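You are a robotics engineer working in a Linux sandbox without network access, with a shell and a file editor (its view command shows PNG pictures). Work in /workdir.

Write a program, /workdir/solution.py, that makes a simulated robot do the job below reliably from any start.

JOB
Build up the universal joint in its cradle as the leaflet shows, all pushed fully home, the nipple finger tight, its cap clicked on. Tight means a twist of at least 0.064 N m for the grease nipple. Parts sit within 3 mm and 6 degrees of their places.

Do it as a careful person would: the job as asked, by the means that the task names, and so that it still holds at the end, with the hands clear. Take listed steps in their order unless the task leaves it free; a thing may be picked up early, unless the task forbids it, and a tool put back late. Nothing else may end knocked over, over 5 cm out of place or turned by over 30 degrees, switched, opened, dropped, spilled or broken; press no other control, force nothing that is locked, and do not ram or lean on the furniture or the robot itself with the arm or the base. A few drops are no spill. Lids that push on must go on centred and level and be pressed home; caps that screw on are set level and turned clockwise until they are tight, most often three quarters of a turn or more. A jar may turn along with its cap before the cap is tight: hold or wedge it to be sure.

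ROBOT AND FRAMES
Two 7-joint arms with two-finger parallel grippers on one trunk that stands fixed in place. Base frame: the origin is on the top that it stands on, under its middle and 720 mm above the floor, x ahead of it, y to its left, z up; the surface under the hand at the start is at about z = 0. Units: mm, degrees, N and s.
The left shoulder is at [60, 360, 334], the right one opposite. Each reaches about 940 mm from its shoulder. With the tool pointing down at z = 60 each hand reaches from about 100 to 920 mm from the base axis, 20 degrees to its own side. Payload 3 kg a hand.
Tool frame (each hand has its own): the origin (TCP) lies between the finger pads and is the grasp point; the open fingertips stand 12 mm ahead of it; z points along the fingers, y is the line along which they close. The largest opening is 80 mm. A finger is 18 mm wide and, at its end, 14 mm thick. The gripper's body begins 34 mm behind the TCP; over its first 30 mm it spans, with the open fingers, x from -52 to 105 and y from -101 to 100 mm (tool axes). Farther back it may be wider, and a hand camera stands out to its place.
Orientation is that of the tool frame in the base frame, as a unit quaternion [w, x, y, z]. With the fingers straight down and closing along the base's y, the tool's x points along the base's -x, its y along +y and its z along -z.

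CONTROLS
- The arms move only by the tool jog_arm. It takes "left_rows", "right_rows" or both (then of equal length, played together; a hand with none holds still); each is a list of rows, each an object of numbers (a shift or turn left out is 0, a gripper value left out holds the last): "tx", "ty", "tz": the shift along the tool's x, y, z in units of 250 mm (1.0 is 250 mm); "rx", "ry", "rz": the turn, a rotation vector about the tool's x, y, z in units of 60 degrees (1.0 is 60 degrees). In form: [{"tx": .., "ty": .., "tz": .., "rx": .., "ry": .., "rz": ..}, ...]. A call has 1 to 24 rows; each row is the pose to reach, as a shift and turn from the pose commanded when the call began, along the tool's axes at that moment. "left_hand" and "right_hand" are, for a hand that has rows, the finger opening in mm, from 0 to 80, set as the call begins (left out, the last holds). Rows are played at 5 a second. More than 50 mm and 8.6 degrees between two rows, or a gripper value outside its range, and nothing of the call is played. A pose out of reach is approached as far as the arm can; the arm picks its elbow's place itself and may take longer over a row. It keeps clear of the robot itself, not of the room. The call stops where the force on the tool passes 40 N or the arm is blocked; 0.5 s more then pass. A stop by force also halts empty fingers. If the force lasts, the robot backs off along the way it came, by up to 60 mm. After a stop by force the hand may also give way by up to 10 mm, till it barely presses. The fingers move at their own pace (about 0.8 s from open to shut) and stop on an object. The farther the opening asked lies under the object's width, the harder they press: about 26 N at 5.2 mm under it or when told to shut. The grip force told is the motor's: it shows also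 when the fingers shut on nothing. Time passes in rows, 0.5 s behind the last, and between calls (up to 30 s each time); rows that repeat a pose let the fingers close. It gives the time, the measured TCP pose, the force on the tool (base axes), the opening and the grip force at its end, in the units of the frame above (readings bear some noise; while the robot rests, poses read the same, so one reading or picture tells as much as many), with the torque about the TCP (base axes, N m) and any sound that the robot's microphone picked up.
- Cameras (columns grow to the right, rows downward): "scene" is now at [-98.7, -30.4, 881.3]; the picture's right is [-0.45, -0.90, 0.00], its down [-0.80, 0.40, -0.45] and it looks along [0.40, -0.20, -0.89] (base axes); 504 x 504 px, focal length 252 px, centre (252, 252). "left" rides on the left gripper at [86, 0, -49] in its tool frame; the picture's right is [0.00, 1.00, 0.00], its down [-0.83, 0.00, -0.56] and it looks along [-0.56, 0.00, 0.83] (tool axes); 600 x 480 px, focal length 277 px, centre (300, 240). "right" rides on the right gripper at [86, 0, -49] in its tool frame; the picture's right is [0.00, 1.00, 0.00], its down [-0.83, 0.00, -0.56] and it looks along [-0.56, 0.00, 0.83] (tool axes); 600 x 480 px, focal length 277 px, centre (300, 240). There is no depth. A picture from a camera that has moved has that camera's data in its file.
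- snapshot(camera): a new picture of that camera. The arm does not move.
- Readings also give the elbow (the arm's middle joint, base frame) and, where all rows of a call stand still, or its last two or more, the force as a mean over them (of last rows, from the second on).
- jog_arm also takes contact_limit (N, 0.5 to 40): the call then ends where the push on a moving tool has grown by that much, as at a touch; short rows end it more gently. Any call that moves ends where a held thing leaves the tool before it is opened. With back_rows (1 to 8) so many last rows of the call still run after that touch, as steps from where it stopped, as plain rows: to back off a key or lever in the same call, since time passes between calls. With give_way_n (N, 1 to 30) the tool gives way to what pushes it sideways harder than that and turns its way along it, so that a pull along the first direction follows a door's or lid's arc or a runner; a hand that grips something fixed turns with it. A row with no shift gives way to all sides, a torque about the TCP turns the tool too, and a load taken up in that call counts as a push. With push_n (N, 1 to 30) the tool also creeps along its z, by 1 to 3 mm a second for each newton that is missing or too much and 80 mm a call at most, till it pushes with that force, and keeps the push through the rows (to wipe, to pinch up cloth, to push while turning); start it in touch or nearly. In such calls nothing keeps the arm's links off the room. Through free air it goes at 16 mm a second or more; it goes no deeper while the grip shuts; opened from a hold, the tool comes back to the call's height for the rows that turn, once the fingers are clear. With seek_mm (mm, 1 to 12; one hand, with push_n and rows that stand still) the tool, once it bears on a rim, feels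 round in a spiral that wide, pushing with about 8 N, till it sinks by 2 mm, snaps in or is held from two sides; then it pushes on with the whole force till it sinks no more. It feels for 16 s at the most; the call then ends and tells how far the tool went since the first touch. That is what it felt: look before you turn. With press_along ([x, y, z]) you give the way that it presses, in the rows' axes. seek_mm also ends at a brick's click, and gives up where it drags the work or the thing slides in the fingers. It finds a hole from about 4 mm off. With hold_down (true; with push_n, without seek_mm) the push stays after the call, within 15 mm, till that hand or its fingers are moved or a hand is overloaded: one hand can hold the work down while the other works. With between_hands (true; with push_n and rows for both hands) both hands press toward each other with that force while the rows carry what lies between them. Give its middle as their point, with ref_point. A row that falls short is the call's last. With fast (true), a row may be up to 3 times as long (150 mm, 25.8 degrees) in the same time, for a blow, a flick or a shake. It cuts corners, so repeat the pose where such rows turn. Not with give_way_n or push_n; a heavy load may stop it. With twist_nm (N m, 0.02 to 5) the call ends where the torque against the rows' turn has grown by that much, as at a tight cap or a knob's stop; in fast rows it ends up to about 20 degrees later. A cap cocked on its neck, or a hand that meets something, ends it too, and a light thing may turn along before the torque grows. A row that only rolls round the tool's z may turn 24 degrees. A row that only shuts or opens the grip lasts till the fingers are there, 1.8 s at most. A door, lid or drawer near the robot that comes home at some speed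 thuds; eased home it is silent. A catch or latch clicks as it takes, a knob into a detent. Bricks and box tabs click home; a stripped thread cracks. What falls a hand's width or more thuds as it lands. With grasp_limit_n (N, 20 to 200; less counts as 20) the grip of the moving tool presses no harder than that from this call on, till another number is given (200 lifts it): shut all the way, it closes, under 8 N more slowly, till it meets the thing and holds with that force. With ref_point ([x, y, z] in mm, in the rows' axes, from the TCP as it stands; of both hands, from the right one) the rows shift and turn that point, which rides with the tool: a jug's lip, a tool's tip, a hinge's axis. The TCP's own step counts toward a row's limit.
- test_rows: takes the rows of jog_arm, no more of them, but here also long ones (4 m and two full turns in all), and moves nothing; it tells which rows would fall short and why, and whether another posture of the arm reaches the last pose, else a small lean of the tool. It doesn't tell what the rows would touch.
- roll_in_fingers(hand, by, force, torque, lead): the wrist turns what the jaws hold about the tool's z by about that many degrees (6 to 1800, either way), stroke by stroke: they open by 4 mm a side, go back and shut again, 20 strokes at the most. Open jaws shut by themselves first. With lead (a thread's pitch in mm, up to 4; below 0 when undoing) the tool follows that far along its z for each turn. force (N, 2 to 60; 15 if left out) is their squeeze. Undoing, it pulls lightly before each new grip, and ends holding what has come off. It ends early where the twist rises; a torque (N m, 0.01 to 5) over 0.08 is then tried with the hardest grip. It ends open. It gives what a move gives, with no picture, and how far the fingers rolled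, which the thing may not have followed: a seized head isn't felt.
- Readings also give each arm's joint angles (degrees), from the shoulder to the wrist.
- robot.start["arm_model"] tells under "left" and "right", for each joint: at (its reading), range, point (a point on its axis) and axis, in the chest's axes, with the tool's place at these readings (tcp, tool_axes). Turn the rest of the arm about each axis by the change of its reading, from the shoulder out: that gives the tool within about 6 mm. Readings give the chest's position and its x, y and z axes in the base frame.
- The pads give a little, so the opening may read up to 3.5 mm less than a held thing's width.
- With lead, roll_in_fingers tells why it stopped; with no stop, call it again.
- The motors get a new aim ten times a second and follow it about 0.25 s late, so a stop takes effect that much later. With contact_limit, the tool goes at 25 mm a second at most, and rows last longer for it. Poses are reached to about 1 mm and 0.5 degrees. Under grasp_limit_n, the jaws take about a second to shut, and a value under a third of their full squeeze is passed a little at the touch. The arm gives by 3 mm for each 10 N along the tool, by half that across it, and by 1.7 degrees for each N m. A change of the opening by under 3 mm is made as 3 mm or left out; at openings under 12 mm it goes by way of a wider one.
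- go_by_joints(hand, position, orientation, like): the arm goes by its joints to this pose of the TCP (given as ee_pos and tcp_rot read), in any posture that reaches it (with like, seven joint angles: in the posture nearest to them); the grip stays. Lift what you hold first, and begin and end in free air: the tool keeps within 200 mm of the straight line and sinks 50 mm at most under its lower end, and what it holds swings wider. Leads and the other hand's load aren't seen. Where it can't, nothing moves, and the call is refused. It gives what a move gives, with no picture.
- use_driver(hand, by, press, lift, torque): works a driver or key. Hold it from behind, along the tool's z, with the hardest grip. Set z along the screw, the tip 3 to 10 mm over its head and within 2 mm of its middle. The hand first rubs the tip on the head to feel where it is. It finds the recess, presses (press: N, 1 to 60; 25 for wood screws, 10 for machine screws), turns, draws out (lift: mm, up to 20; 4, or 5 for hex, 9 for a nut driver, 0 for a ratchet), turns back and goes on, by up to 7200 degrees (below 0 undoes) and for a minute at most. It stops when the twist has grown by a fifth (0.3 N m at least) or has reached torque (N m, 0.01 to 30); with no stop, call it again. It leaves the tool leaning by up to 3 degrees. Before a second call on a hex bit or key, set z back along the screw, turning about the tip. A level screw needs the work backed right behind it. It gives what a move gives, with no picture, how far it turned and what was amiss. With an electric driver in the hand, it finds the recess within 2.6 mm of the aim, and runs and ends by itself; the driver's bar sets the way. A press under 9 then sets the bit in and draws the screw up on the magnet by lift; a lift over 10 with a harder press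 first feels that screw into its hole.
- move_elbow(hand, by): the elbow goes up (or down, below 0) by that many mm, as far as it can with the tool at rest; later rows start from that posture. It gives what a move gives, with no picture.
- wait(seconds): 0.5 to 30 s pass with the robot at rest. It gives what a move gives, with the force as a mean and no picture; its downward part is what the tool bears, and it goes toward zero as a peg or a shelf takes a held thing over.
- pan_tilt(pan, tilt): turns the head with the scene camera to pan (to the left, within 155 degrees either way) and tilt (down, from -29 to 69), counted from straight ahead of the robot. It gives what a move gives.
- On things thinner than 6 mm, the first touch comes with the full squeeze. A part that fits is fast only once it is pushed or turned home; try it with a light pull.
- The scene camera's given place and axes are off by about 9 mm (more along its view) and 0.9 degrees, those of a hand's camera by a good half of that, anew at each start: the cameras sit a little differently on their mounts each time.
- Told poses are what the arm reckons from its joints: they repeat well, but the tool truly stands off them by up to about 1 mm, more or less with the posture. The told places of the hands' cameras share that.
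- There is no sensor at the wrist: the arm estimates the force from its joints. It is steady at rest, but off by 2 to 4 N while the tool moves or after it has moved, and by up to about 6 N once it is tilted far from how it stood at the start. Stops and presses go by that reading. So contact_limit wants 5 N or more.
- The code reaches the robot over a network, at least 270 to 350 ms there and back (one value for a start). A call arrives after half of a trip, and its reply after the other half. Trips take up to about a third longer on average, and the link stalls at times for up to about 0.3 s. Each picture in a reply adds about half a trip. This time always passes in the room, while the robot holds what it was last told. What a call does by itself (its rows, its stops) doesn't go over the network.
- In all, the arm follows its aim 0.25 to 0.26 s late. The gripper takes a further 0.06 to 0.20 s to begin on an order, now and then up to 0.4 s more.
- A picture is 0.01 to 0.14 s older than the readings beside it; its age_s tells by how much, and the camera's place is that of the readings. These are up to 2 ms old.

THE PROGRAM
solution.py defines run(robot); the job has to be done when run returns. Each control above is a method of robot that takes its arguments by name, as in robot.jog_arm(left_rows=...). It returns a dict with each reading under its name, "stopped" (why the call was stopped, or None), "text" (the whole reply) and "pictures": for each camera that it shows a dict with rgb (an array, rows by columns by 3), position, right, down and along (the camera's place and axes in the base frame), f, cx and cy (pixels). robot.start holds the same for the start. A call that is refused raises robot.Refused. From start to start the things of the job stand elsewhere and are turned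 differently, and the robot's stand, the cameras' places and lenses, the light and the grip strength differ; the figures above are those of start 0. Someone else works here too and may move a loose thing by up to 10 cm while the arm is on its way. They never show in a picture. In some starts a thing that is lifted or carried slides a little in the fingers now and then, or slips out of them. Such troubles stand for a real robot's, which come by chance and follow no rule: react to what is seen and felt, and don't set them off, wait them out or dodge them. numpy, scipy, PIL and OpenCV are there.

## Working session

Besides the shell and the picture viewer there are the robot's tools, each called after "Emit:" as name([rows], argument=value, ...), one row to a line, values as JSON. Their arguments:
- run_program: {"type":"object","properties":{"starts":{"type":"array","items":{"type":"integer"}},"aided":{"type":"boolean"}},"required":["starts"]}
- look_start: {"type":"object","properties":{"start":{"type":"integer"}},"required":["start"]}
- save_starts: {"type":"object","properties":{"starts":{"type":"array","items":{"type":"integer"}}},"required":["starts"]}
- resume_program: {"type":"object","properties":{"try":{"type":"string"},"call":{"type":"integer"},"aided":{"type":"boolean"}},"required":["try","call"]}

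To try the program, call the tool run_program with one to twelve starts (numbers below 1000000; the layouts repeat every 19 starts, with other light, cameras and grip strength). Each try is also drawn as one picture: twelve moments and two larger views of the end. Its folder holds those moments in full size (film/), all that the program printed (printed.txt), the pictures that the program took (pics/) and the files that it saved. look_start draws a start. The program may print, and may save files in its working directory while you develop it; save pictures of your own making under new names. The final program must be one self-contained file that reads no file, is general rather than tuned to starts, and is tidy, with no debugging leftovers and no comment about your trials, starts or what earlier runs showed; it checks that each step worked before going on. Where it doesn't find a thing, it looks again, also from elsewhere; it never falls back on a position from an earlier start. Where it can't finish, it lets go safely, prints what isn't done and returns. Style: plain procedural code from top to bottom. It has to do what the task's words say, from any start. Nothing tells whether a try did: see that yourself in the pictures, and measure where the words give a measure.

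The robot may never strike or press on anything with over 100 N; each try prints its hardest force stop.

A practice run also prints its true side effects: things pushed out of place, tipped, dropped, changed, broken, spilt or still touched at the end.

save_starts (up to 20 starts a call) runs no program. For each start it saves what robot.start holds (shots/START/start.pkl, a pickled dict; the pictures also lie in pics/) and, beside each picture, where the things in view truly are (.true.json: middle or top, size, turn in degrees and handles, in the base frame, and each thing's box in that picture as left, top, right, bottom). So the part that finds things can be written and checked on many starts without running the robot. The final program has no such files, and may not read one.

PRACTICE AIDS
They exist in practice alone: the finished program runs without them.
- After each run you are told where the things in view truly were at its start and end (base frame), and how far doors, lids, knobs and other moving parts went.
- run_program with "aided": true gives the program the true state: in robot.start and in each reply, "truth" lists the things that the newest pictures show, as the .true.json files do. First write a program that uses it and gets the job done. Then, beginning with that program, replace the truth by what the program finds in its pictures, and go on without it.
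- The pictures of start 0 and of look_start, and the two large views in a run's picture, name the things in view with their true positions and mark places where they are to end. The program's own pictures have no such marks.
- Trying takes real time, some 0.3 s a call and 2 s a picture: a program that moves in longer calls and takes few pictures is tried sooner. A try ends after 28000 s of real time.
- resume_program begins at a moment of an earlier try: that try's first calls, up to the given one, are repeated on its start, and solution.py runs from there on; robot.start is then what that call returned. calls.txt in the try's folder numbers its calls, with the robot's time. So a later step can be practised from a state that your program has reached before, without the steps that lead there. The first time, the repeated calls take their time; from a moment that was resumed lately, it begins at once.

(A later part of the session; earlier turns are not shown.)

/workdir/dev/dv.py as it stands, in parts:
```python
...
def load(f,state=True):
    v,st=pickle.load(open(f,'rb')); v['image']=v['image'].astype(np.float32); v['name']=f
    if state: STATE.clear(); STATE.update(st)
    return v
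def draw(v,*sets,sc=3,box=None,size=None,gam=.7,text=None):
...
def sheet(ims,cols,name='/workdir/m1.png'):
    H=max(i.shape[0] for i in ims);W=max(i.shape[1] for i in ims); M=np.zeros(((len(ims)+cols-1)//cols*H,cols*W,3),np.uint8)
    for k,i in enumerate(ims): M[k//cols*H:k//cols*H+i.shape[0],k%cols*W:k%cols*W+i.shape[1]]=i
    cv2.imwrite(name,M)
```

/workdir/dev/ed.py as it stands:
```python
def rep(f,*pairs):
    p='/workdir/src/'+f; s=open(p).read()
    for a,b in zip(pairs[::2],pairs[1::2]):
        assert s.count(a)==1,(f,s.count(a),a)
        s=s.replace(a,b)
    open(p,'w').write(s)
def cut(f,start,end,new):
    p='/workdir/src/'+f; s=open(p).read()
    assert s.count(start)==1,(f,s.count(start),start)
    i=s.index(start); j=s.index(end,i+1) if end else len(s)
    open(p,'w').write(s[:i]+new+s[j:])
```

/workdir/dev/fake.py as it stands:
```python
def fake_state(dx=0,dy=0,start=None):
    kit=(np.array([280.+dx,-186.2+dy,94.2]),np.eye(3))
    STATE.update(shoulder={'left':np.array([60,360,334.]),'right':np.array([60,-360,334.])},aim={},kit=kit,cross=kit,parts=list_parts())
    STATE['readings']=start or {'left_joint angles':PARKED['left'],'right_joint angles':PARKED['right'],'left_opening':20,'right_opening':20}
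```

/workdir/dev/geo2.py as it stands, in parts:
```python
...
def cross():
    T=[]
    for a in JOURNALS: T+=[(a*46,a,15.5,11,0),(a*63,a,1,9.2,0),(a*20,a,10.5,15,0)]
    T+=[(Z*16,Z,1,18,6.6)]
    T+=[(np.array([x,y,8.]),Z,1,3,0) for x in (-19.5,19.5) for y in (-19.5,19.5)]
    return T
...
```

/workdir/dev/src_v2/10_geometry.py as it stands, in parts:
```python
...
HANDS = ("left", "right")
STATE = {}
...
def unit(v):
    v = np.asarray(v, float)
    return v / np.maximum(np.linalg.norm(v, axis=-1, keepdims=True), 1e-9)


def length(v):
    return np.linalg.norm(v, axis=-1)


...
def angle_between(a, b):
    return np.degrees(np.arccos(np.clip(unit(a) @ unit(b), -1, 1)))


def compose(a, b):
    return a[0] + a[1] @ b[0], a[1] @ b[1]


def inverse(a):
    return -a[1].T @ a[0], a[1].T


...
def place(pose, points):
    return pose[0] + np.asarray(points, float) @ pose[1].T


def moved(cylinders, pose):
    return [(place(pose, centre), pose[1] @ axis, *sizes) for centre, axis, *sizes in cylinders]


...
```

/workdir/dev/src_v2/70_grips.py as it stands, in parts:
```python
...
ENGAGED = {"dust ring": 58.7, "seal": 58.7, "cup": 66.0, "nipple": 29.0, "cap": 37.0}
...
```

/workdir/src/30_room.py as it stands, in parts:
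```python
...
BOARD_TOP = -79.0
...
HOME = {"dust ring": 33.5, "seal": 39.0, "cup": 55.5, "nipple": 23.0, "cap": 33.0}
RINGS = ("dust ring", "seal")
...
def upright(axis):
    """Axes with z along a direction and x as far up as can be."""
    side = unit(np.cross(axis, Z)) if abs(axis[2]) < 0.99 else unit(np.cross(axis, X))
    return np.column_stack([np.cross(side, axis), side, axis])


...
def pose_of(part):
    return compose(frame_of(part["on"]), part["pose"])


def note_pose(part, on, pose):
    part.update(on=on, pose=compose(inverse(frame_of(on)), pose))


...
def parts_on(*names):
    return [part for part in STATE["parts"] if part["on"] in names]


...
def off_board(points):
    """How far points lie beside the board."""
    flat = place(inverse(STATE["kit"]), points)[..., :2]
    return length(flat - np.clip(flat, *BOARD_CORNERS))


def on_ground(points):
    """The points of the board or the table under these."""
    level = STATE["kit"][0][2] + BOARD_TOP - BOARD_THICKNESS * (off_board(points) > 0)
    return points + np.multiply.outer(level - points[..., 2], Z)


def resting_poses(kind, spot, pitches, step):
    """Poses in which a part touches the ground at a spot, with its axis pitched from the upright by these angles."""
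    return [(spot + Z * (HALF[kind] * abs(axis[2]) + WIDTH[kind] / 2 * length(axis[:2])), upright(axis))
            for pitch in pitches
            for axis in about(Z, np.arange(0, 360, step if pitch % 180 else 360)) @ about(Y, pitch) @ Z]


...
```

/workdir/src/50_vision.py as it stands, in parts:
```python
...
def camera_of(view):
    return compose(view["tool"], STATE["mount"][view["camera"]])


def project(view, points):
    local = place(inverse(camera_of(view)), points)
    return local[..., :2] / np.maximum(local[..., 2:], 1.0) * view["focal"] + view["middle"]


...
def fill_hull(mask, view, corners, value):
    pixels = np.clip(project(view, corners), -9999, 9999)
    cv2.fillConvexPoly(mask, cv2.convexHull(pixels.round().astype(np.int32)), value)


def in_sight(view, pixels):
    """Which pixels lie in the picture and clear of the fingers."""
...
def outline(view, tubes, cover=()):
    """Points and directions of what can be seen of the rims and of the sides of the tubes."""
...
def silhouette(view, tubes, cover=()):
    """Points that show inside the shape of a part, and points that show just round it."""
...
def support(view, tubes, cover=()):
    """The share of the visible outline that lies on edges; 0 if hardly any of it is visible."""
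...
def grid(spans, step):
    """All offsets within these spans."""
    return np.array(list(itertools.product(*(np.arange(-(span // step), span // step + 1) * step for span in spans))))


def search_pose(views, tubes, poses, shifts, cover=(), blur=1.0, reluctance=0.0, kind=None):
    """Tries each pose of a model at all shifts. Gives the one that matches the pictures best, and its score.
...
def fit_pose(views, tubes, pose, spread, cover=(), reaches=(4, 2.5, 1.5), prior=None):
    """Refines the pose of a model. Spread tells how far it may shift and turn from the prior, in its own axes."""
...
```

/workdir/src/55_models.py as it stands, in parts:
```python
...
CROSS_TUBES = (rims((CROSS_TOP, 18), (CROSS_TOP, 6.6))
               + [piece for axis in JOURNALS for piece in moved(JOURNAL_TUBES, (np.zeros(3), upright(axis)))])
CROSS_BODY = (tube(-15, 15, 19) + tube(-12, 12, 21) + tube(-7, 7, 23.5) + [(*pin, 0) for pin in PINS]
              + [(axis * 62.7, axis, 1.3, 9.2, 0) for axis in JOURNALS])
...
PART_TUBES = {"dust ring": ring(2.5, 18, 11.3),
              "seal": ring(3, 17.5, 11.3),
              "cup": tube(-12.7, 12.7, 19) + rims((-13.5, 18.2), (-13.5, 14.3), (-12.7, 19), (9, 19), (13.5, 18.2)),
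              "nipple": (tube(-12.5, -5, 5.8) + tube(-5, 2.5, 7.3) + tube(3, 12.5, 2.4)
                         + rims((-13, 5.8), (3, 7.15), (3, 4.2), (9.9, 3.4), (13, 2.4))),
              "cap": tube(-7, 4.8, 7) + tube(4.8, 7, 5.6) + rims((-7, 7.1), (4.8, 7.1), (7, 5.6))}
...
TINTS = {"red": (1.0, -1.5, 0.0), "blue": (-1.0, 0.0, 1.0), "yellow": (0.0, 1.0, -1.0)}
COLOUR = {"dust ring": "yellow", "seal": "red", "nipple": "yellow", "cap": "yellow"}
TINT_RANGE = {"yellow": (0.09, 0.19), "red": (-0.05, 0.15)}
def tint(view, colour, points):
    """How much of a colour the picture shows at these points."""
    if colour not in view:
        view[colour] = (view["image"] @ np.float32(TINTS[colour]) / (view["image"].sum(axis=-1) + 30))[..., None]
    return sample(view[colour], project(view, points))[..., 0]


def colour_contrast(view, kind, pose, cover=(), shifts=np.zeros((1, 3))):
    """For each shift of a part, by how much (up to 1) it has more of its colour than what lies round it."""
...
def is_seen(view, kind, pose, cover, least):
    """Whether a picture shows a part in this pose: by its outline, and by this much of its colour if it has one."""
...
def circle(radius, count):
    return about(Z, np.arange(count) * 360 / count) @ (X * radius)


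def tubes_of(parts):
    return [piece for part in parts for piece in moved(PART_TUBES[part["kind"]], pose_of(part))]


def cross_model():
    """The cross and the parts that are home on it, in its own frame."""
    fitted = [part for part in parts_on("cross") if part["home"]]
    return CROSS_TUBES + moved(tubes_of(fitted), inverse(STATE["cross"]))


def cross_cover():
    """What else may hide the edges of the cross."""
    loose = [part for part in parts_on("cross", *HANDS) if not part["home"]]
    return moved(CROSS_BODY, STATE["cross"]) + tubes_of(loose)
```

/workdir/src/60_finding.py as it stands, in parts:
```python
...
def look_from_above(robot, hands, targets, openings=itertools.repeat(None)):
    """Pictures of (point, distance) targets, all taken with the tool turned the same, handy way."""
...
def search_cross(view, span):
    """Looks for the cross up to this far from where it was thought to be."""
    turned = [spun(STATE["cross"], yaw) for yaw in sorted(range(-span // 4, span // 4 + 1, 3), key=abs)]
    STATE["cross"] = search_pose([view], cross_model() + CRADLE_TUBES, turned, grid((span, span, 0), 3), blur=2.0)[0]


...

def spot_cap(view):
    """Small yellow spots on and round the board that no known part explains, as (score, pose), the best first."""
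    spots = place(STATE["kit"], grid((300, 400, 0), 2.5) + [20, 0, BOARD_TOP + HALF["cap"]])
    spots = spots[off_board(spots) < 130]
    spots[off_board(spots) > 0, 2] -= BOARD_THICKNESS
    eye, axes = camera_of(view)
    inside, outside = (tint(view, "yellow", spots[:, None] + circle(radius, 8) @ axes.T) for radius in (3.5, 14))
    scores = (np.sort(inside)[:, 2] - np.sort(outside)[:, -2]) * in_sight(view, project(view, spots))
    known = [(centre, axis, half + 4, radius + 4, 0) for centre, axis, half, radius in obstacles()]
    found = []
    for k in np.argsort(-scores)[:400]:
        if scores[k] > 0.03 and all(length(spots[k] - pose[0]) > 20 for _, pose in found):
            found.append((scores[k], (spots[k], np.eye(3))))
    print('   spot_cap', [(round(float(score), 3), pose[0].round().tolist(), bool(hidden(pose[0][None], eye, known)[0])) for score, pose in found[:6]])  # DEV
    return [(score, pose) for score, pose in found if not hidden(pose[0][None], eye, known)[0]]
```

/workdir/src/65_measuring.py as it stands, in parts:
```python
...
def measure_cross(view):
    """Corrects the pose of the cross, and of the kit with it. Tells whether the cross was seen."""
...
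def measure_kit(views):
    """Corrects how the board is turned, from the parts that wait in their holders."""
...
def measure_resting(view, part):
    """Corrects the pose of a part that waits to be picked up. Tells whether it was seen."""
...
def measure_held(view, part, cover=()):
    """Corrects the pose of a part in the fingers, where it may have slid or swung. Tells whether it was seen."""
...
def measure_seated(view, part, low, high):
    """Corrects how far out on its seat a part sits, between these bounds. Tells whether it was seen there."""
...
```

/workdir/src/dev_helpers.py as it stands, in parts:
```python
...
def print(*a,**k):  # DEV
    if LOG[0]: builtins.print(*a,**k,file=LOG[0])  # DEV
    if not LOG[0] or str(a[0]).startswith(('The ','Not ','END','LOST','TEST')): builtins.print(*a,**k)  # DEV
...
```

```bash
cd /workdir; cat > /tmp/e.py <<'EOF'
exec(open('/workdir/dev/ed.py').read())
rep('50_vision.py','''    pixels = np.clip(project(view, corners), -9999, 9999)
    cv2.fillConvexPoly(mask, cv2.convexHull(pixels.round().astype(np.int32)), value)
''','''    if place(inverse(camera_of(view)), corners)[:, 2].min() > 15:
        cv2.fillConvexPoly(mask, cv2.convexHull(project(view, corners).round().astype(np.int32)), value)
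''')
cut('60_finding.py','def spot_cap(',None,'')
open('/workdir/src/67_searching.py','w').write('''
# ---------------------------------------------------------------- searching for loose parts

# The angles from the upright at which the axis of a loose part may stand; rings may lean on something.
PITCHES = {"dust ring": range(0, 91, 15), "seal": range(0, 91, 15),
           "cup": (0, 90, 180), "nipple": (0, 75, 90, 105), "cap": (0, 90, 180)}


def known_tubes():
    return moved(CROSS_TUBES + CROSS_BODY, STATE["cross"]) + tubes_of(parts_on("kit", "cross"))


def without_known(view):
    """A copy of a view from which the cross and the known parts are wiped out."""
    known = np.zeros(view["image"].shape[:2], np.uint8)
    for centre, axis, half, radius, _ in known_tubes():
        rim = centre + circle(radius + 1, 12) @ upright(axis).T
        fill_hull(known, view, np.vstack([rim + axis * (half + 1), rim - axis * (half + 1)]), 1)
    image = cv2.inpaint(view["image"].astype(np.uint8), known, 3, cv2.INPAINT_TELEA)
    return {**{key: view[key] for key in ("camera", "tool", "focal", "middle", "opening")}, "image": np.float32(image)}


def spot(view, kind, margin):
    """Where a picture may show a loose part, on the board or within a margin of it: (score, pose), the best first."""
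    bare = without_known(view)
    tiles = on_ground(place(STATE["kit"], grid((360, 480, 0), 30) + X * 20))
    tiles = tiles[(off_board(tiles) <= margin) & in_sight(bare, project(bare, tiles))]
    if kind in COLOUR and len(tiles):
        tints = np.sort(tint(bare, COLOUR[kind], tiles[:, None] + grid((15, 15, 0), 2.5) + Z * 8))
        tiles = tiles[np.argsort(np.median(tints, axis=1) - tints[:, -8])[:14]]
    pitches, found = [pitch for pitch in PITCHES[kind] if pitch % 30 == 0], []
    for tile in tiles:
        poses = resting_poses(kind, tile, pitches, 20)
        pose, score = search_pose([bare], PART_TUBES[kind], poses, grid((18, 18, 0), 2), kind=kind)
        found.append((score, pose))
    return sorted(found, key=lambda spotted: -spotted[0])


def measure_loose(views, kind, guess):
    """The pose of a loose part that close pictures show near a point, or None."""
    tubes, cover = PART_TUBES[kind], known_tubes()
    bare = [without_known(view) for view in views]
    poses = resting_poses(kind, on_ground(guess), PITCHES[kind], 15)
    pose = search_pose(bare, tubes, poses, grid((16, 16, 4), 2) + Z * 4, blur=1.5)[0]
    pose = fit_pose(views, tubes, pose, np.array([3, 3, 3, 8, 8, 0.01]), cover, (4, 2.5, 2, 1.5))
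    rests = resting_poses(kind, on_ground(pose[0]), (0, 90, 180), 1)
    rest = min(rests, key=lambda rest: angle_between(rest[1][:, 2], pose[1][:, 2]))
    print('   loose', kind, pose[0].round(1), pose[1][:, 2].round(2))  # DEV
    if angle_between(rest[1][:, 2], pose[1][:, 2]) < 5 and abs(rest[0][2] - pose[0][2]) < 2.5:
        pose = rest
    if all([is_seen(view, kind, pose, cover, 0.4 if kind in COLOUR else 0.55) for view in views]):
        return pose[0], upright(pose[1][:, 2])
    return None


def find_cross_again(robot, hands):
    """Looks for the cross from higher up, in case the kit has been moved. Gives the picture, or None."""
    before = STATE["cross"]
    for view in look_from_above(robot, hands, [(before[0], 300)]):
        search_cross(view, 120)
        STATE["cross"] = fit_pose([view], cross_model(), STATE["cross"], np.array([5, 5, 0.3, 0.1, 0.1, 4]), cross_cover())
        if support(view, moved(cross_model(), STATE["cross"]), cross_cover()) > 0.4:
            STATE["kit"] = compose(STATE["cross"], compose(inverse(before), STATE["kit"]))
            measure_kit([view])
            return view
        STATE["cross"] = before
    return None


def examine(robot, part, guess):
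    """Looks closely, from two sides, at something that may be a lost part. Tells whether it is."""
    outward = unit((guess - STATE["cross"][0]) * [1, 1, 0])
    targets = [(guess + outward * 35 + np.cross(Z, outward) * side, 200) for side in (-55, 55)]
    views = look_from_above(robot, HANDS, targets, (80, 80))
    pose = views and measure_loose(views, part["kind"], guess)
    if pose:
        note_pose(part, "kit", pose)
    return bool(pose)


def search_part(robot, part):
    """Looks for a lost part: on its seat, where it was last known, on the board and round it."""
    find_cross_again(robot, HANDS)
    kind, examined = part["kind"], []
    for view in look_from_above(robot, HANDS, [(STATE["cross"][0], 190)], [80]) if part["seat"] is not None else []:
        if measure_cross(view) and measure_seated(view, part, HOME[kind] - 1.5, ENGAGED[kind] + 5):
            return True
    board = [part["pose"][0][:2], (20, 0), (20, 170), (20, -170)]
    surroundings = [(160, -170), (160, 170), (-120, 170), (-120, -170), (160, 0), (-120, 0)]
    for lookouts, margin in ((board, 10), (board + surroundings, 190)):
        for x, y in lookouts:
            for view in look_from_above(robot, HANDS, [(place(STATE["kit"], (x, y, BOARD_TOP)), 290)], [80]):
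                spotted = spot(view, kind, margin)
                print(f'   spotted v{view["n"]}', [(round(float(score), 2), pose[0].round().tolist()) for score, pose in spotted[:5]])  # DEV
                for score, (guess, _) in spotted[:4]:
                    if score > 0.3 and sum(length(guess - earlier) < 20 for earlier in examined) < 1 + (margin > 10):
                        examined.append(guess)
                        if examine(robot, part, guess):
                            return True
    return False

''')
EOF
python3 /tmp/e.py; cat > dev/t_spot2.py <<'EOF'
exec(open('/workdir/dev/dv.py').read())
cases=[(29,(11,12,13),'dust ring',[(448,-120,33)]),(29,(16,17,18),'dust ring',[(448,-120,33),(266,-348,32)]),(35,(11,12,13),'dust ring',[(321,-58,33)]),(35,(16,17,18),'dust ring',[(240,-112,18)]),
(33,(25,26,27),'dust ring',[(420,-225,18)]),(29,(51,52,53),'seal',[(312,-7,33)]),(26,(86,87,88),'cap',[(419,-196,22)]),(21,(96,97,98),'cup',[(207,-237,29),(323,-361,29)]),(21,(103,104,105),'seal',[(238,-248,28)]),(21,(108,109,110),'dust ring',[(245,-258,27)]),(23,(105,106,107),'cup',[(317,-406,29)]),(30,(102,103,104),'cup',[(284,-127,29)])]
for s,ns,kind,tr in cases[int(sys.argv[1])::2]:
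    for n in ns:
        v=load(f'/workdir/runs/025_start{s}/v{n:03d}.pkl'); t=time.time()
        f=spot(v,kind,float(sys.argv[2])); vis=[bool(in_sight(v,project(v,np.array([p],float)))[0]) for p in tr]
        print(s,n,kind,vis,f'{time.time()-t:.0f}s',' '.join(('*' if min(length(p[0]-q) for q in tr)<20 else '')+f'{sc:.2f}({p[0][0]:.0f},{p[0][1]:.0f},{p[0][2]:.0f})' for sc,p in f[:7]),flush=True)
EOF
export OMP_NUM_THREADS=1 OPENBLAS_NUM_THREADS=1; (python3 dev/t_spot2.py 0 10 > /tmp/o0 2>&1 & python3 dev/t_spot2.py 1 10 > /tmp/o1 2>&1; wait); cat /tmp/o0 /tmp/o1
```

```text
29 11 dust ring [True] 8s *0.63(448,-121,33) 0.51(331,-251,33) 0.49(473,-498,17) 0.48(427,-499,17) 0.48(427,-499,17) 0.47(325,-253,33) 0.45(225,-497,17)
29 12 dust ring [True] 7s 0.77(395,-511,11) *0.65(448,-119,33) 0.55(373,-515,18) *0.46(452,-116,33) 0.38(367,-193,33) 0.36(325,-243,33) 0.36(209,-433,17)
29 13 dust ring [True] 7s *0.71(448,-119,33) *0.54(452,-120,33) 0.53(259,-437,26) 0.49(329,-271,32) 0.46(295,-217,33) *0.43(446,-127,32) 0.43(367,-221,33)
35 11 dust ring [True] 7s *0.66(320,-40,33) 0.59(198,20,26) 0.55(142,-360,17) 0.55(138,-334,17) 0.47(256,-174,32) 0.46(318,-180,33) 0.44(324,-348,33)
35 12 dust ring [True] 7s 0.63(320,-38,33) 0.55(142,-352,17) 0.54(142,-354,17) 0.46(318,-142,33) 0.44(316,-208,33) 0.43(168,-400,17) 0.41(324,-466,18)
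35 13 dust ring [True] 7s *0.67(320,-40,33) 0.49(322,-392,33) 0.48(322,-442,18) 0.42(316,-140,33) 0.40(336,-380,33) 0.39(292,-220,32) 0.39(168,-294,17)
33 25 dust ring [True] 7s 0.56(478,-452,17) 0.51(430,-450,17) 0.51(329,-203,34) 0.51(428,-449,17) 0.48(367,-203,34) 0.47(429,37,32) 0.42(200,-411,19)
33 26 dust ring [True] 7s *1.20(421,-225,18) *1.10(423,-226,18) *1.01(420,-227,18) *0.95(422,-228,18) 0.68(394,-461,12) 0.42(327,-193,34) 0.40(440,-428,32)
33 27 dust ring [True] 7s *0.80(421,-223,18) *0.78(423,-224,18) *0.61(422,-228,18) *0.60(422,-227,18) 0.57(208,-409,19) 0.49(367,-171,34) 0.46(295,-169,34)
26 86 cap [True] 2s *1.12(421,-196,22) 0.48(319,-145,22) 0.41(204,-51,7) 0.37(279,-171,22) 0.34(363,-202,22) 0.33(365,-196,22) 0.30(184,-417,7)
26 87 cap [True] 2s *0.72(421,-196,22) 0.42(384,-470,7) 0.38(408,-470,7) 0.34(208,-409,7) 0.31(341,-141,22) 0.30(206,-383,7) 0.30(290,-441,7)
26 88 cap [True] 2s *0.92(419,-196,22) *0.50(419,-202,22) 0.40(206,-411,7) 0.38(204,-379,7) 0.34(325,-235,22) 0.33(295,-175,22) 0.31(337,-236,22)
21 103 seal [True] 7s *0.65(229,-243,32) *0.63(238,-250,27) 0.62(252,-126,27) 0.62(413,-126,33) 0.61(416,-125,32) 0.58(250,-124,33) *0.58(235,-248,19)
21 104 seal [True] 7s 0.67(414,-116,32) *0.64(243,-238,33) *0.60(239,-239,33) *0.59(232,-243,33) 0.59(360,-117,33) 0.57(252,-40,33) 0.56(334,-460,32)
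21 105 seal [True] 6s 0.73(306,-34,33) 0.73(305,-34,33) 0.69(361,-35,33) 0.66(360,-113,33) *0.65(238,-242,32) *0.65(237,-242,32) *0.65(238,-251,27)
23 105 cup [True] 25s *0.91(318,-407,29) *0.89(318,-405,29) 0.59(416,-463,29) 0.57(251,-89,35) 0.53(378,-453,35) 0.53(379,-453,35) 0.52(303,-91,35)
23 106 cup [True] 28s *0.67(318,-407,29) *0.67(318,-407,29) 0.56(162,-568,20) 0.53(192,-534,35) 0.52(193,-532,35) 0.49(311,-91,35) 0.49(311,-91,35)
23 107 cup [True] 21s 0.63(344,-447,35) 0.53(361,-86,35) 0.51(363,-86,35) 0.50(345,-427,35) 0.50(355,-162,35) 0.50(372,-446,35) 0.49(353,-163,35)
29 16 dust ring [True, True] 8s *0.65(266,-349,33) *0.61(448,-121,33) *0.60(266,-343,32) 0.52(332,-251,33) 0.51(473,-497,17) 0.50(427,-499,17) 0.49(427,-499,17)
29 17 dust ring [True, True] 7s *0.73(266,-349,33) 0.66(393,-513,18) *0.65(448,-119,33) *0.55(266,-343,33) 0.54(265,-369,32) 0.52(373,-515,18) *0.46(452,-115,33)
29 18 dust ring [True, True] 6s *0.77(448,-119,33) *0.71(266,-347,33) 0.69(333,-509,12) *0.60(266,-343,33) *0.53(452,-121,27) *0.50(263,-367,33) 0.46(286,-225,33)
35 16 dust ring [True] 7s *0.58(240,-112,18) 0.56(137,-335,17) 0.53(141,-359,17) 0.47(424,-454,17) 0.47(320,-414,33) 0.46(270,-450,17) 0.43(313,-236,33)
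35 17 dust ring [True] 7s 0.53(141,-353,17) 0.51(141,-353,17) 0.48(313,-236,33) 0.46(320,-404,33) 0.43(315,-154,33) 0.42(166,-383,17) 0.38(335,-386,33)
35 18 dust ring [True] 6s *1.09(239,-112,18) *1.08(240,-112,18) 0.80(320,-40,33) 0.54(141,-259,11) 0.44(239,-170,33) 0.44(269,-228,32) 0.44(315,-142,33)
29 51 seal [True] 7s *0.78(315,-7,33) *0.78(313,-7,33) 0.57(425,-99,32) 0.56(425,-97,32) 0.56(425,-99,32) 0.55(425,-99,32) 0.53(257,-98,32)
29 52 seal [False] 7s 0.58(425,-95,32) 0.48(365,-97,33) 0.47(428,-379,27) 0.47(271,-435,32) 0.45(430,-373,33) 0.45(326,-221,33) 0.42(348,-355,32)
29 53 seal [True] 7s *0.97(313,-7,33) 0.96(265,-434,32) *0.89(315,-11,33) 0.66(261,-90,32) 0.64(425,-85,32) 0.63(369,-13,33) 0.61(369,-13,33)
21 96 cup [True, True] 24s *0.52(322,-361,29) *0.51(322,-363,29) *0.50(324,-363,29) 0.49(249,-119,34) 0.48(333,-279,29) 0.48(241,-112,34) 0.46(362,-124,34)
21 97 cup [True, True] 24s *0.64(200,-239,14) *0.64(199,-239,14) *0.57(208,-238,29) *0.53(207,-240,29) 0.50(295,-92,34) 0.47(359,-42,34) 0.46(264,-91,34)
21 98 cup [True, True] 21s *0.60(200,-245,14) *0.59(201,-245,14) *0.57(206,-238,29) *0.52(205,-240,29) 0.49(302,-35,34) 0.49(303,-34,34) 0.49(311,-175,34)
21 108 dust ring [True] 6s *0.91(244,-259,27) *0.55(237,-246,32) 0.50(211,-124,17) 0.47(356,-272,34) 0.45(354,-278,34) 0.43(212,-152,17) *0.40(262,-264,34)
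21 109 dust ring [True] 7s 0.62(197,-238,12) *0.53(248,-253,32) 0.52(323,-366,27) 0.51(199,-242,12) *0.49(247,-249,32) 0.48(211,-88,17) 0.47(329,-223,34)
21 110 dust ring [True] 6s *0.87(244,-259,27) 0.68(193,-254,3) 0.66(197,-248,17) 0.61(204,-242,32) 0.49(292,-293,32) 0.43(359,-250,34) 0.43(281,-472,32)
30 102 cup [True] 24s 0.54(261,-23,35) *0.50(285,-129,29) *0.49(285,-129,29) *0.49(285,-129,29) *0.49(285,-129,29) 0.49(319,-51,35) 0.46(257,-13,35)
30 103 cup [True] 25s *0.73(283,-129,29) *0.73(283,-129,29) *0.73(283,-129,29) *0.72(285,-129,29) 0.50(319,-19,35) 0.49(337,-89,35) 0.47(261,-19,35)
30 104 cup [True] 23s *0.80(283,-129,29) *0.78(283,-129,29) *0.76(283,-129,29) *0.76(283,-129,29) 0.46(338,-321,35) 0.45(226,-456,35) 0.45(336,-429,35)
```

```bash
cd /workdir; cat > dev/t_spot3.py <<'EOF'
exec(open('/workdir/dev/dv.py').read())
cases=[(29,(11,12,13),'dust ring',[(448,-120,33)]),(29,(16,17,18),'dust ring',[(448,-120,33),(266,-348,32)]),(35,(11,12,13),'dust ring',[(320,-40,33)]),(35,(16,17,18),'dust ring',[(240,-112,18),(320,-40,33)]),
(33,(25,26,27),'dust ring',[(420,-225,18)]),(29,(51,52,53),'seal',[(312,-7,33)]),(21,(103,104,105),'seal',[(238,-248,28)]),(26,(86,87,88),'cap',[(419,-196,22)])]
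ims=[]
for s,ns,kind,tr in cases[int(sys.argv[1])::2]:
    for n in ns:
        v=load(f'/workdir/runs/025_start{s}/v{n:03d}.pkl'); t=time.time()
        f=spot(v,kind,10); b=without_known(v); g=[]
        for sc,p in f:
            if all(length(p[0]-q[1][0])>20 for q in g): g.append((sc,p))
        out=[]
        for sc,p in g[:5]:
            c=colour_contrast(b,kind,p)[0]; i,o=silhouette(b,moved(PART_TUBES[kind],p))
            out.append(('*' if min(length(p[0]-q) for q in tr)<20 else '')+f'{sc-c/2:.2f}/{c:.2f}/{np.median(tint(b,COLOUR[kind],i)):.2f}/{np.median(tint(b,COLOUR[kind],o)):.2f}')
        print(s,n,kind,'  '.join(out),flush=True)
        if n==ns[0]: ims.append(draw(b,*[outline(b,moved(PART_TUBES[kind],p))[0] for sc,p in g[:3]],sc=1.0,text=f'{s}:{n}'))
sheet(ims,2,f'/workdir/m{int(sys.argv[1])+1}.png')
EOF
export OMP_NUM_THREADS=1 OPENBLAS_NUM_THREADS=1; (python3 dev/t_spot3.py 0 > /tmp/o0 2>&1 & python3 dev/t_spot3.py 1 > /tmp/o1 2>&1; wait); cat /tmp/o0 /tmp/o1
```

```text
29 11 dust ring *0.37/0.52/0.15/0.08  0.51/0.00/-0.10/-0.10  0.49/-0.00/0.02/0.02  0.48/-0.00/0.02/0.02  0.45/-0.00/0.03/0.04
29 12 dust ring 0.78/-0.00/0.02/0.04  *0.34/0.60/0.16/0.08  0.55/0.00/0.03/0.03  0.38/0.01/0.09/0.08  0.36/0.00/0.06/0.02
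29 13 dust ring *0.38/0.65/0.17/0.08  0.51/0.03/0.08/0.09  0.49/0.00/-0.07/-0.02  0.46/-0.01/-0.13/0.07  0.43/-0.00/-0.07/0.08
35 11 dust ring *0.37/0.58/0.17/0.10  0.63/-0.08/0.09/0.10  0.55/0.00/0.04/0.03  0.55/0.00/0.04/0.04  0.47/-0.00/0.05/0.00
35 12 dust ring *0.36/0.53/0.16/0.09  0.55/0.00/0.04/0.04  0.43/0.05/0.11/0.10  0.43/0.01/0.03/0.10  0.41/0.04/0.09/0.09
35 13 dust ring *0.34/0.66/0.16/0.09  0.49/-0.01/0.11/0.11  0.51/-0.07/0.10/0.11  0.39/0.06/0.11/0.10  0.42/-0.06/-0.03/0.03
33 25 dust ring 0.56/0.00/0.03/0.03  0.51/0.00/0.03/0.03  0.51/0.00/-0.13/-0.09  0.48/-0.00/-0.07/0.07  0.48/-0.00/0.06/0.08
numpy/_core/fromnumeric.py:3860: RuntimeWarning: Mean of empty slice.
  return _methods._mean(a, axis=axis, dtype=dtype,
numpy/_core/_methods.py:144: RuntimeWarning: invalid value encountered in divide
  ret = ret.dtype.type(ret / rcount)
33 26 dust ring *0.80/0.80/0.17/0.08  0.69/-0.02/0.03/0.08  0.42/0.00/0.06/0.02  0.46/-0.12/nan/0.10  0.39/-0.00/-0.07/-0.09
33 27 dust ring *0.52/0.56/0.16/0.09  0.50/0.14/0.07/0.10  0.49/-0.01/-0.06/0.08  0.48/-0.03/-0.11/0.05  0.43/0.00/-0.12/-0.11
21 103 seal *0.30/0.71/0.31/-0.02  0.51/0.22/0.01/-0.04  0.41/0.42/0.05/-0.04  0.42/0.28/0.01/-0.04  0.49/0.06/nan/-0.01
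21 104 seal 0.49/0.36/0.03/-0.03  *0.42/0.44/0.32/-0.01  0.40/0.37/0.07/-0.02  0.39/0.35/0.07/-0.02  0.33/0.45/0.06/-0.02
21 105 seal 0.52/0.42/0.10/0.01  0.50/0.38/0.08/-0.00  0.46/0.41/0.09/-0.01  *0.37/0.56/0.30/-0.01  0.48/0.27/0.03/-0.04
29 16 dust ring *0.30/0.72/0.18/0.09  *0.36/0.49/0.14/0.07  0.52/0.00/-0.11/-0.11  0.51/0.00/0.01/0.02  0.50/-0.00/0.02/0.02
29 17 dust ring *0.38/0.70/0.18/0.09  0.66/0.00/0.02/0.03  *0.35/0.60/0.17/0.08  0.28/0.51/0.16/0.08  0.52/0.00/0.03/0.02
29 18 dust ring *0.43/0.69/0.18/0.08  *0.34/0.74/0.18/0.09  0.70/-0.01/0.02/0.06  *0.35/0.28/0.15/0.09  0.44/0.03/0.10/0.09
35 16 dust ring *0.44/0.28/0.14/0.11  0.56/0.00/0.04/0.04  0.53/0.00/0.04/0.04  0.47/-0.00/0.06/0.05  0.48/-0.02/0.10/0.10
35 17 dust ring 0.53/0.00/0.04/0.04  0.44/0.08/0.12/0.11  0.47/-0.01/0.11/0.11  0.41/0.04/0.10/0.10  0.42/-0.00/0.09/0.08
35 18 dust ring *0.80/0.57/0.16/0.10  *0.45/0.71/0.17/0.09  0.55/-0.01/0.04/0.06  0.43/0.03/0.10/0.10  0.43/0.02/0.10/0.10
29 51 seal *0.52/0.52/0.16/-0.01  0.44/0.26/-0.03/-0.08  0.41/0.24/-0.02/-0.08  0.39/0.28/-0.03/-0.07  0.43/0.07/-0.04/-0.07
29 52 seal 0.48/0.21/-0.04/-0.07  0.46/0.03/-0.04/-0.06  0.31/0.30/0.01/-0.07  0.32/0.29/0.03/-0.06  0.45/0.00/-0.18/-0.18
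29 53 seal *0.61/0.71/0.21/-0.01  0.66/0.60/0.08/-0.06  0.50/0.32/0.01/-0.06  0.53/0.23/-0.01/-0.06  0.46/0.35/0.04/-0.04
numpy/_core/fromnumeric.py:3860: RuntimeWarning: Mean of empty slice.
  return _methods._mean(a, axis=axis, dtype=dtype,
numpy/_core/_methods.py:144: RuntimeWarning: invalid value encountered in divide
  ret = ret.dtype.type(ret / rcount)
26 86 cap *0.67/0.90/0.19/0.09  0.48/0.00/0.01/0.03  0.42/-0.02/0.03/0.05  0.38/-0.03/nan/0.01  0.34/-0.00/-0.10/-0.04
26 87 cap *0.43/0.59/0.17/0.10  0.42/0.00/0.03/0.04  0.38/-0.01/nan/0.03  0.33/0.00/0.06/0.06  0.31/0.00/0.09/0.09
26 88 cap *0.51/0.81/0.24/0.10  0.40/-0.00/0.06/0.06  0.39/-0.01/0.03/0.03  0.35/-0.01/0.09/0.09  0.34/-0.01/-0.12/-0.09
```

View /workdir/m1.png

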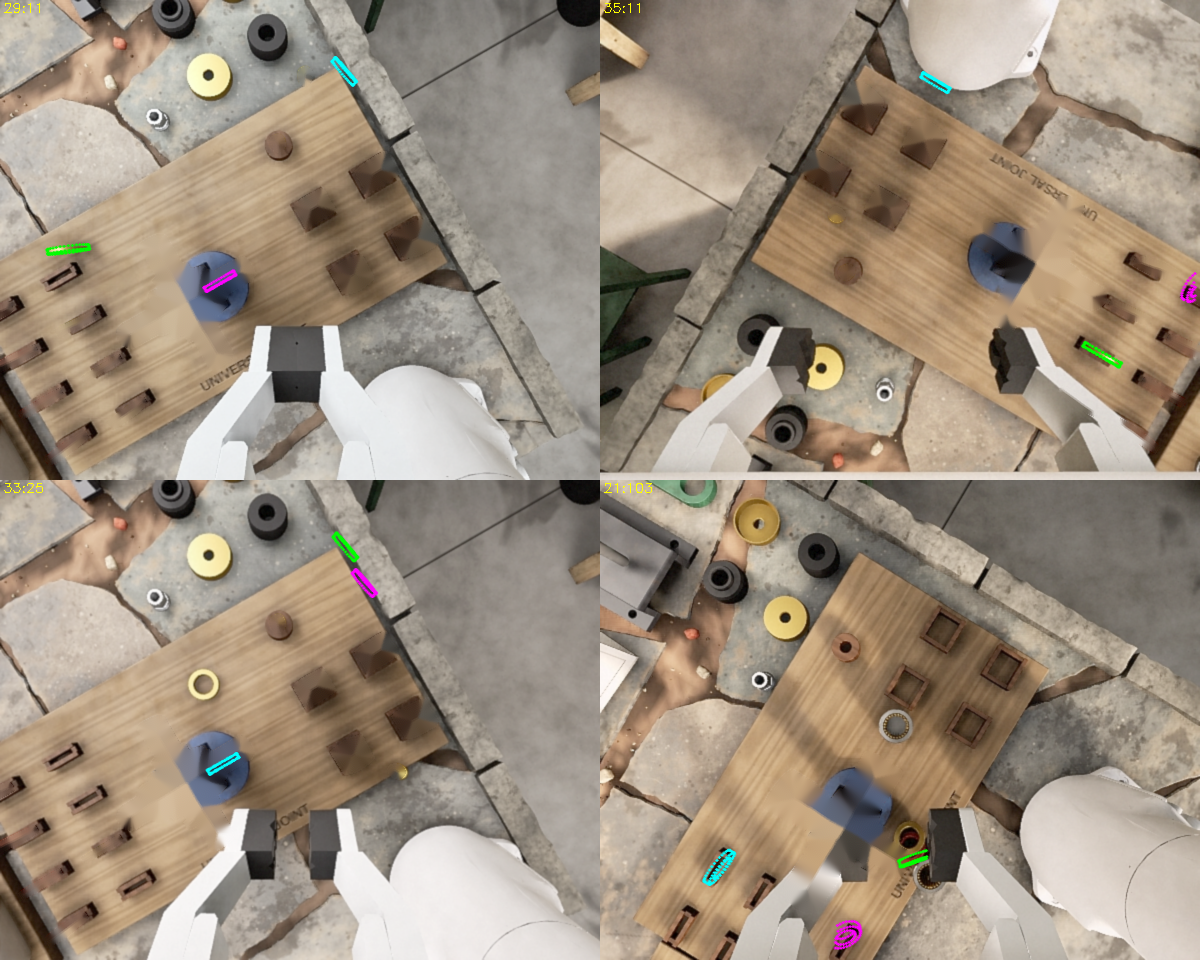

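```bash
cd /workdir; cat dev/t_col.py | head -50; cat > /tmp/t.py <<'EOF'
exec(open('/workdir/dev/dv.py').read())
ims=[]
for s,n in ((33,25),(35,16),(21,109),(26,87)):
    v=load(f'/workdir/runs/025_start{s}/v{n:03d}.pkl'); im=v['image']; S=im.sum(-1)+30
    ims.append(draw(v,sc=1.0,gam=1)[40:400,50:550])
    for m in ((im[...,1]-im[...,2])/S/0.25,(im[...,1]-(im[...,0]+im[...,2])/2)/S/0.12+0.3):
        ims.append(cv2.cvtColor(np.clip(m*255,0,255).astype(np.uint8),cv2.COLOR_GRAY2BGR)[40:400,50:550])
sheet(ims,3)
EOF
python3 /tmp/t.py
```

```text
exec(open('/workdir/dev/dv.py').read())
import re
shown=lambda *a:None
for d in sorted(sum((glob.glob('/workdir/runs/'+a) for a in sys.argv[1:]),[])):
    txt=open(d+'/printed.txt').read(); print(d)
    for m in re.finditer(r'(resting|seated) v(\d+) (dust ring|seal|cup|nipple|cap) \[([^\]]*)\] (\S*)',txt):
        v=load(f'{d}/v{int(m[2]):03d}.pkl'); kind=m[3]; c=np.array(m[4].split(),float)
        if m[1]=='resting':
            part=min([p for p in parts_on('kit') if p['kind']==kind],key=lambda p:length(pose_of(p)[0]-c)); measure_resting(v,part)
        else:
            part=[p for p in parts_on('cross') if p['kind']==kind and p['seat']@c>.5][0]
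            so=sys.stdout; sys.stdout=open(os.devnull,'w'); measure_cross(v); sys.stdout=so
            print('was',m[5],end='');measure_seated(v,part,HOME[kind]-1.5,max(float(m[5])+5,HOME[kind]+25))
```

View /workdir/m1.png

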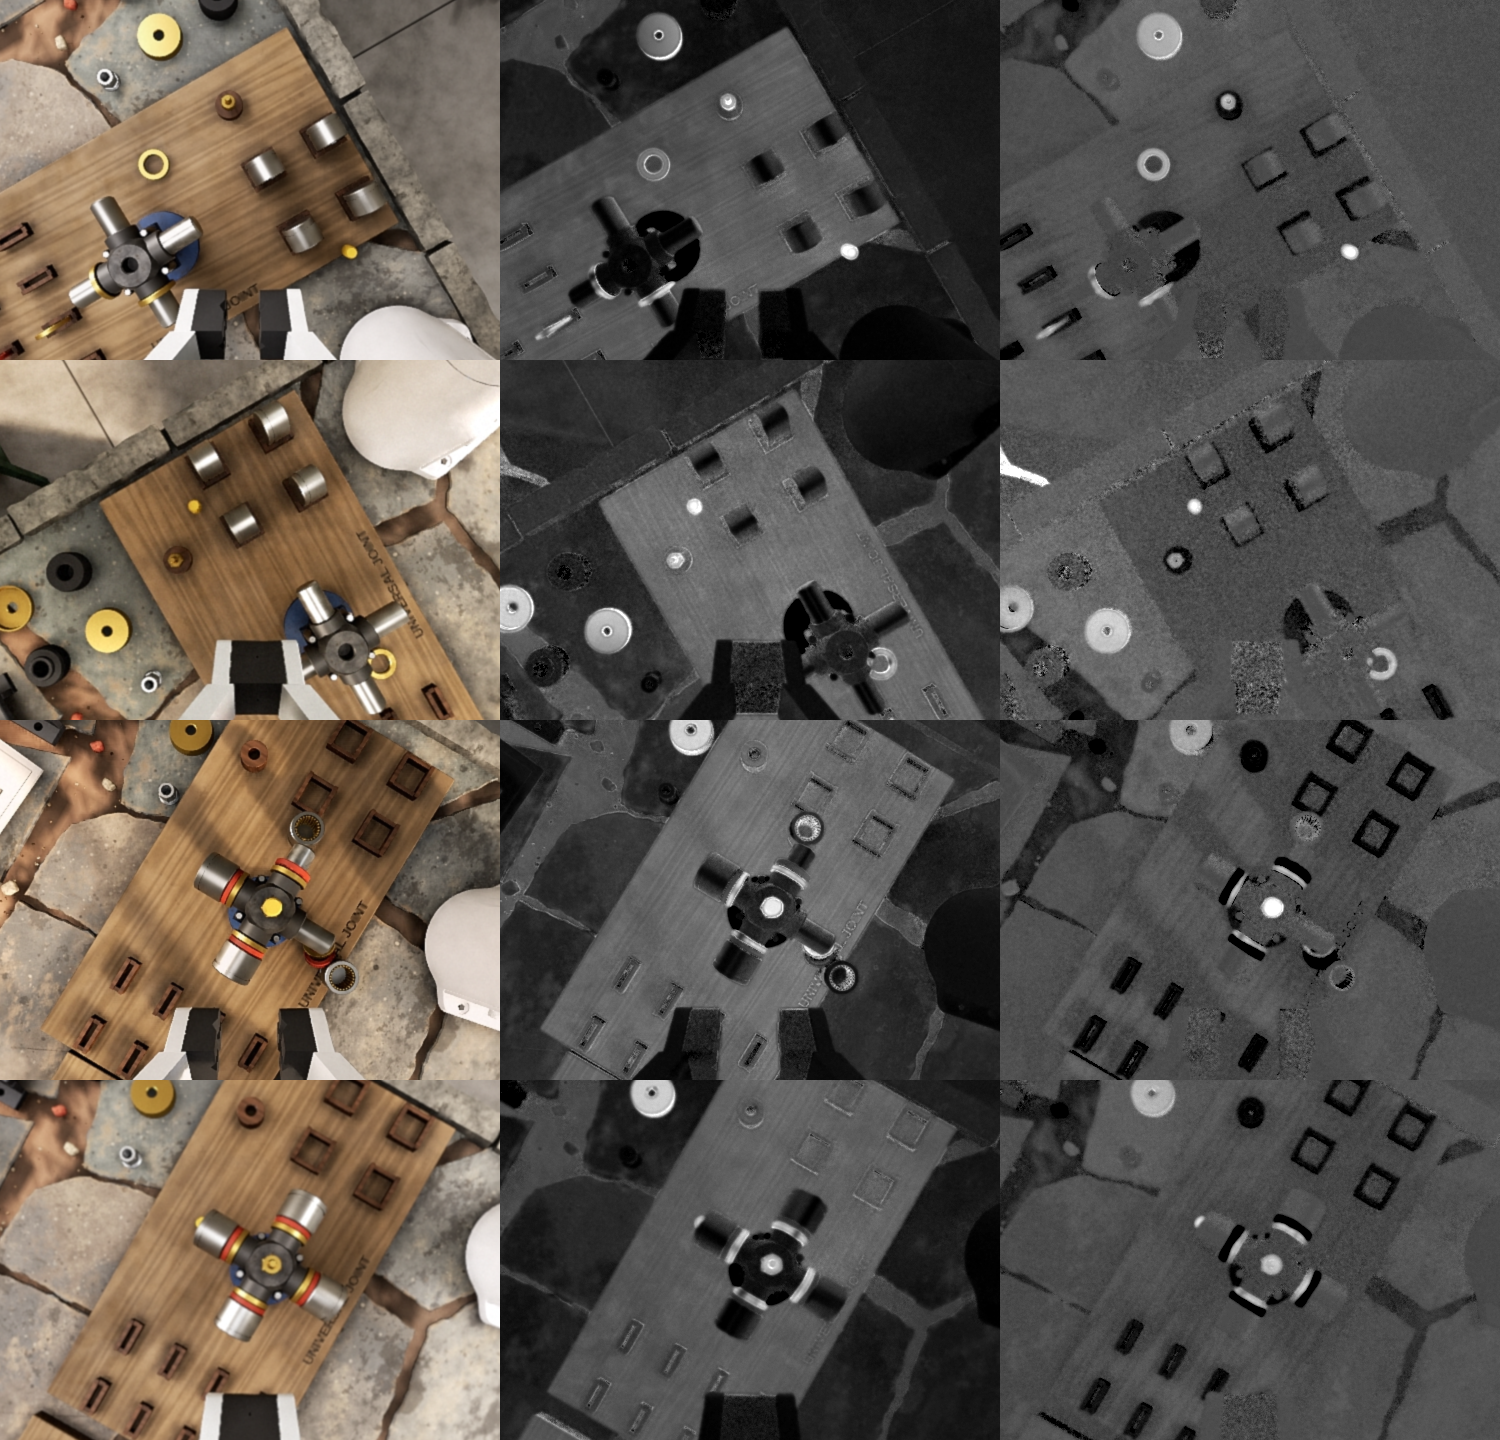

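```bash
cd /workdir; cat > dev/t_col2.py <<'EOF'
exec(open('/workdir/dev/dv.py').read())
import re,io,contextlib
shown=lambda *a:None
if sys.argv[1]=='new':
    TINTS['yellow']=(-1.25,2.5,-1.25); TINT_RANGE.update(yellow=(0.03,0.11),red=(-0.02,0.2))
res={}
for d in sorted(glob.glob('/workdir/runs/025_*')):
    txt=open(d+'/printed.txt').read()
    for m in re.finditer(r'(resting|seated|held) v(\d+) (dust ring|seal|nipple|cap) (\d+ )?\[([^\]]*)\] (\S*)',txt):
        v=load(f'{d}/v{int(m[2]):03d}.pkl'); kind=m[3]; c=np.array(m[5].split(),float); o=io.StringIO()
        with contextlib.redirect_stdout(o):
            if m[1]=='resting':
                part=min([p for p in parts_on('kit') if p['kind']==kind],key=lambda p:length(pose_of(p)[0]-c)); measure_resting(v,part)
            elif m[1]=='held':
                if kind not in RINGS or m[4].strip()!='1': continue
                measure_held(v,parts_on(*HANDS)[0])
            else:
                part=[p for p in parts_on('cross') if p['kind']==kind and p['seat']@c>.5][0]
                measure_cross(v); measure_seated(v,part,HOME[kind]-1.5,max(float(m[6])+5,HOME[kind]+5))
        t=o.getvalue().strip().split('\n')[-1]
        if m[1]=='held': a,b=map(float,t.split('[')[-1].strip(']').split()); val=a-b
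        else: val=float(t.split()[-1])
        res.setdefault((m[1],kind),[]).append((round(val,2),d[-2:]+':'+m[2]))
        print(d[-2:],t,file=open('/tmp/col_'+sys.argv[1],'a'))
for k,x in res.items():
    x.sort(); print(k,len(x),'median',x[len(x)//2][0],' '.join(f'{a}@{b}' for a,b in x[:9]))
EOF
rm -f /tmp/col_*; export OMP_NUM_THREADS=1 OPENBLAS_NUM_THREADS=1; (python3 dev/t_col2.py old > /tmp/o0 2>&1 & python3 dev/t_col2.py new > /tmp/o1 2>&1; wait); cat /tmp/o0; echo; cat /tmp/o1
```

```text
('resting', 'dust ring') 48 median 0.87 0.72@32:21 0.75@30:21 0.76@21:25 0.76@32:15 0.77@19:21 0.77@21:13 0.77@21:31 0.78@23:25 0.8@19:15
('held', 'dust ring') 90 median 0.1 0.04@26:28 0.04@28:11 0.05@30:11 0.05@32:11 0.06@32:10 0.06@34:11 0.07@22:11 0.07@34:10 0.07@34:23
('seated', 'dust ring') 134 median 0.53 -0.05@21:106 0.23@28:26 0.24@28:37 0.25@30:32 0.26@32:26 0.27@32:33 0.28@21:37 0.29@29:24 0.29@33:34
('resting', 'seal') 51 median 0.66 0.47@34:40 0.48@34:45 0.48@34:53 0.5@30:38 0.52@34:50 0.53@30:56 0.54@21:44 0.54@30:44 0.54@32:40
('held', 'seal') 95 median 0.43 0.35@21:46 0.35@33:56 0.35@34:51 0.36@21:45 0.36@22:55 0.36@29:39 0.36@29:55 0.36@32:53 0.36@35:51
('seated', 'seal') 140 median 0.76 0.18@21:101 0.39@26:57 0.4@19:39 0.4@22:41 0.41@22:59 0.42@26:39 0.42@28:48 0.42@32:39 0.43@33:60
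('resting', 'nipple') 11 median 0.92 0.59@30:86 0.68@33:79 0.71@35:76 0.84@19:84 0.88@28:85 0.92@34:78 0.93@32:76 0.94@21:80 0.95@22:78
('seated', 'nipple') 33 median 0.9 0.68@26:82 0.75@23:90 0.77@28:89 0.81@23:87 0.85@33:85 0.86@19:90 0.86@32:80 0.87@21:84 0.87@26:80
('resting', 'cap') 11 median 0.89 0.59@35:84 0.61@23:92 0.76@21:88 0.82@30:94 0.84@32:84 0.89@34:86 0.93@26:84 0.93@33:87 0.95@19:92
('seated', 'cap') 12 median 1.0 0.67@35:87 0.69@22:89 0.72@33:90 0.89@30:99 0.9@23:97 0.99@21:91 1.0@19:95 1.0@23:95 1.0@28:96

('resting', 'dust ring') 48 median 0.65 0.28@34:21 0.33@34:9 0.35@34:27 0.36@34:15 0.45@30:21 0.52@28:21 0.53@26:27 0.53@30:27 0.54@30:9
('held', 'dust ring') 90 median 0.02 -0.14@28:11 -0.09@30:11 -0.09@32:10 -0.09@32:11 -0.09@34:11 -0.07@26:11 -0.07@34:10 -0.06@28:10 -0.06@30:10
('seated', 'dust ring') 134 median 0.42 -0.0@21:106 0.12@30:32 0.12@34:32 0.13@34:26 0.14@34:14 0.16@28:26 0.17@34:20 0.18@30:26 0.19@30:14
('resting', 'seal') 51 median 0.78 0.64@34:45 0.64@34:53 0.65@34:40 0.66@30:38 0.68@34:50 0.69@30:44 0.69@30:56 0.69@32:40 0.71@21:44
('held', 'seal') 95 median 0.43 0.35@21:46 0.35@33:56 0.35@34:51 0.36@21:45 0.36@22:55 0.36@29:39 0.36@29:55 0.36@32:53 0.36@35:51
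('seated', 'seal') 140 median 0.75 0.19@21:101 0.36@19:39 0.37@19:53 0.37@22:41 0.37@22:59 0.37@26:39 0.37@28:60 0.38@26:57 0.38@33:60
('resting', 'nipple') 11 median 0.73 0.07@30:86 0.46@33:79 0.5@35:76 0.51@19:84 0.55@26:76 0.73@32:76 0.9@22:78 0.93@28:85 0.95@21:80
('seated', 'nipple') 33 median 0.77 0.21@34:84 0.32@34:82 0.36@30:90 0.45@30:89 0.49@30:92 0.52@28:91 0.52@32:82 0.66@21:86 0.66@35:79
('resting', 'cap') 11 median 1.0 0.84@26:84 0.96@32:84 0.98@22:86 0.98@35:84 0.99@19:92 1.0@21:88 1.0@23:92 1.0@28:93 1.0@30:94
('seated', 'cap') 12 median 0.99 0.7@22:89 0.78@33:90 0.86@35:87 0.96@23:97 0.98@30:99 0.99@19:95 0.99@21:91 1.0@23:95 1.0@28:96
```

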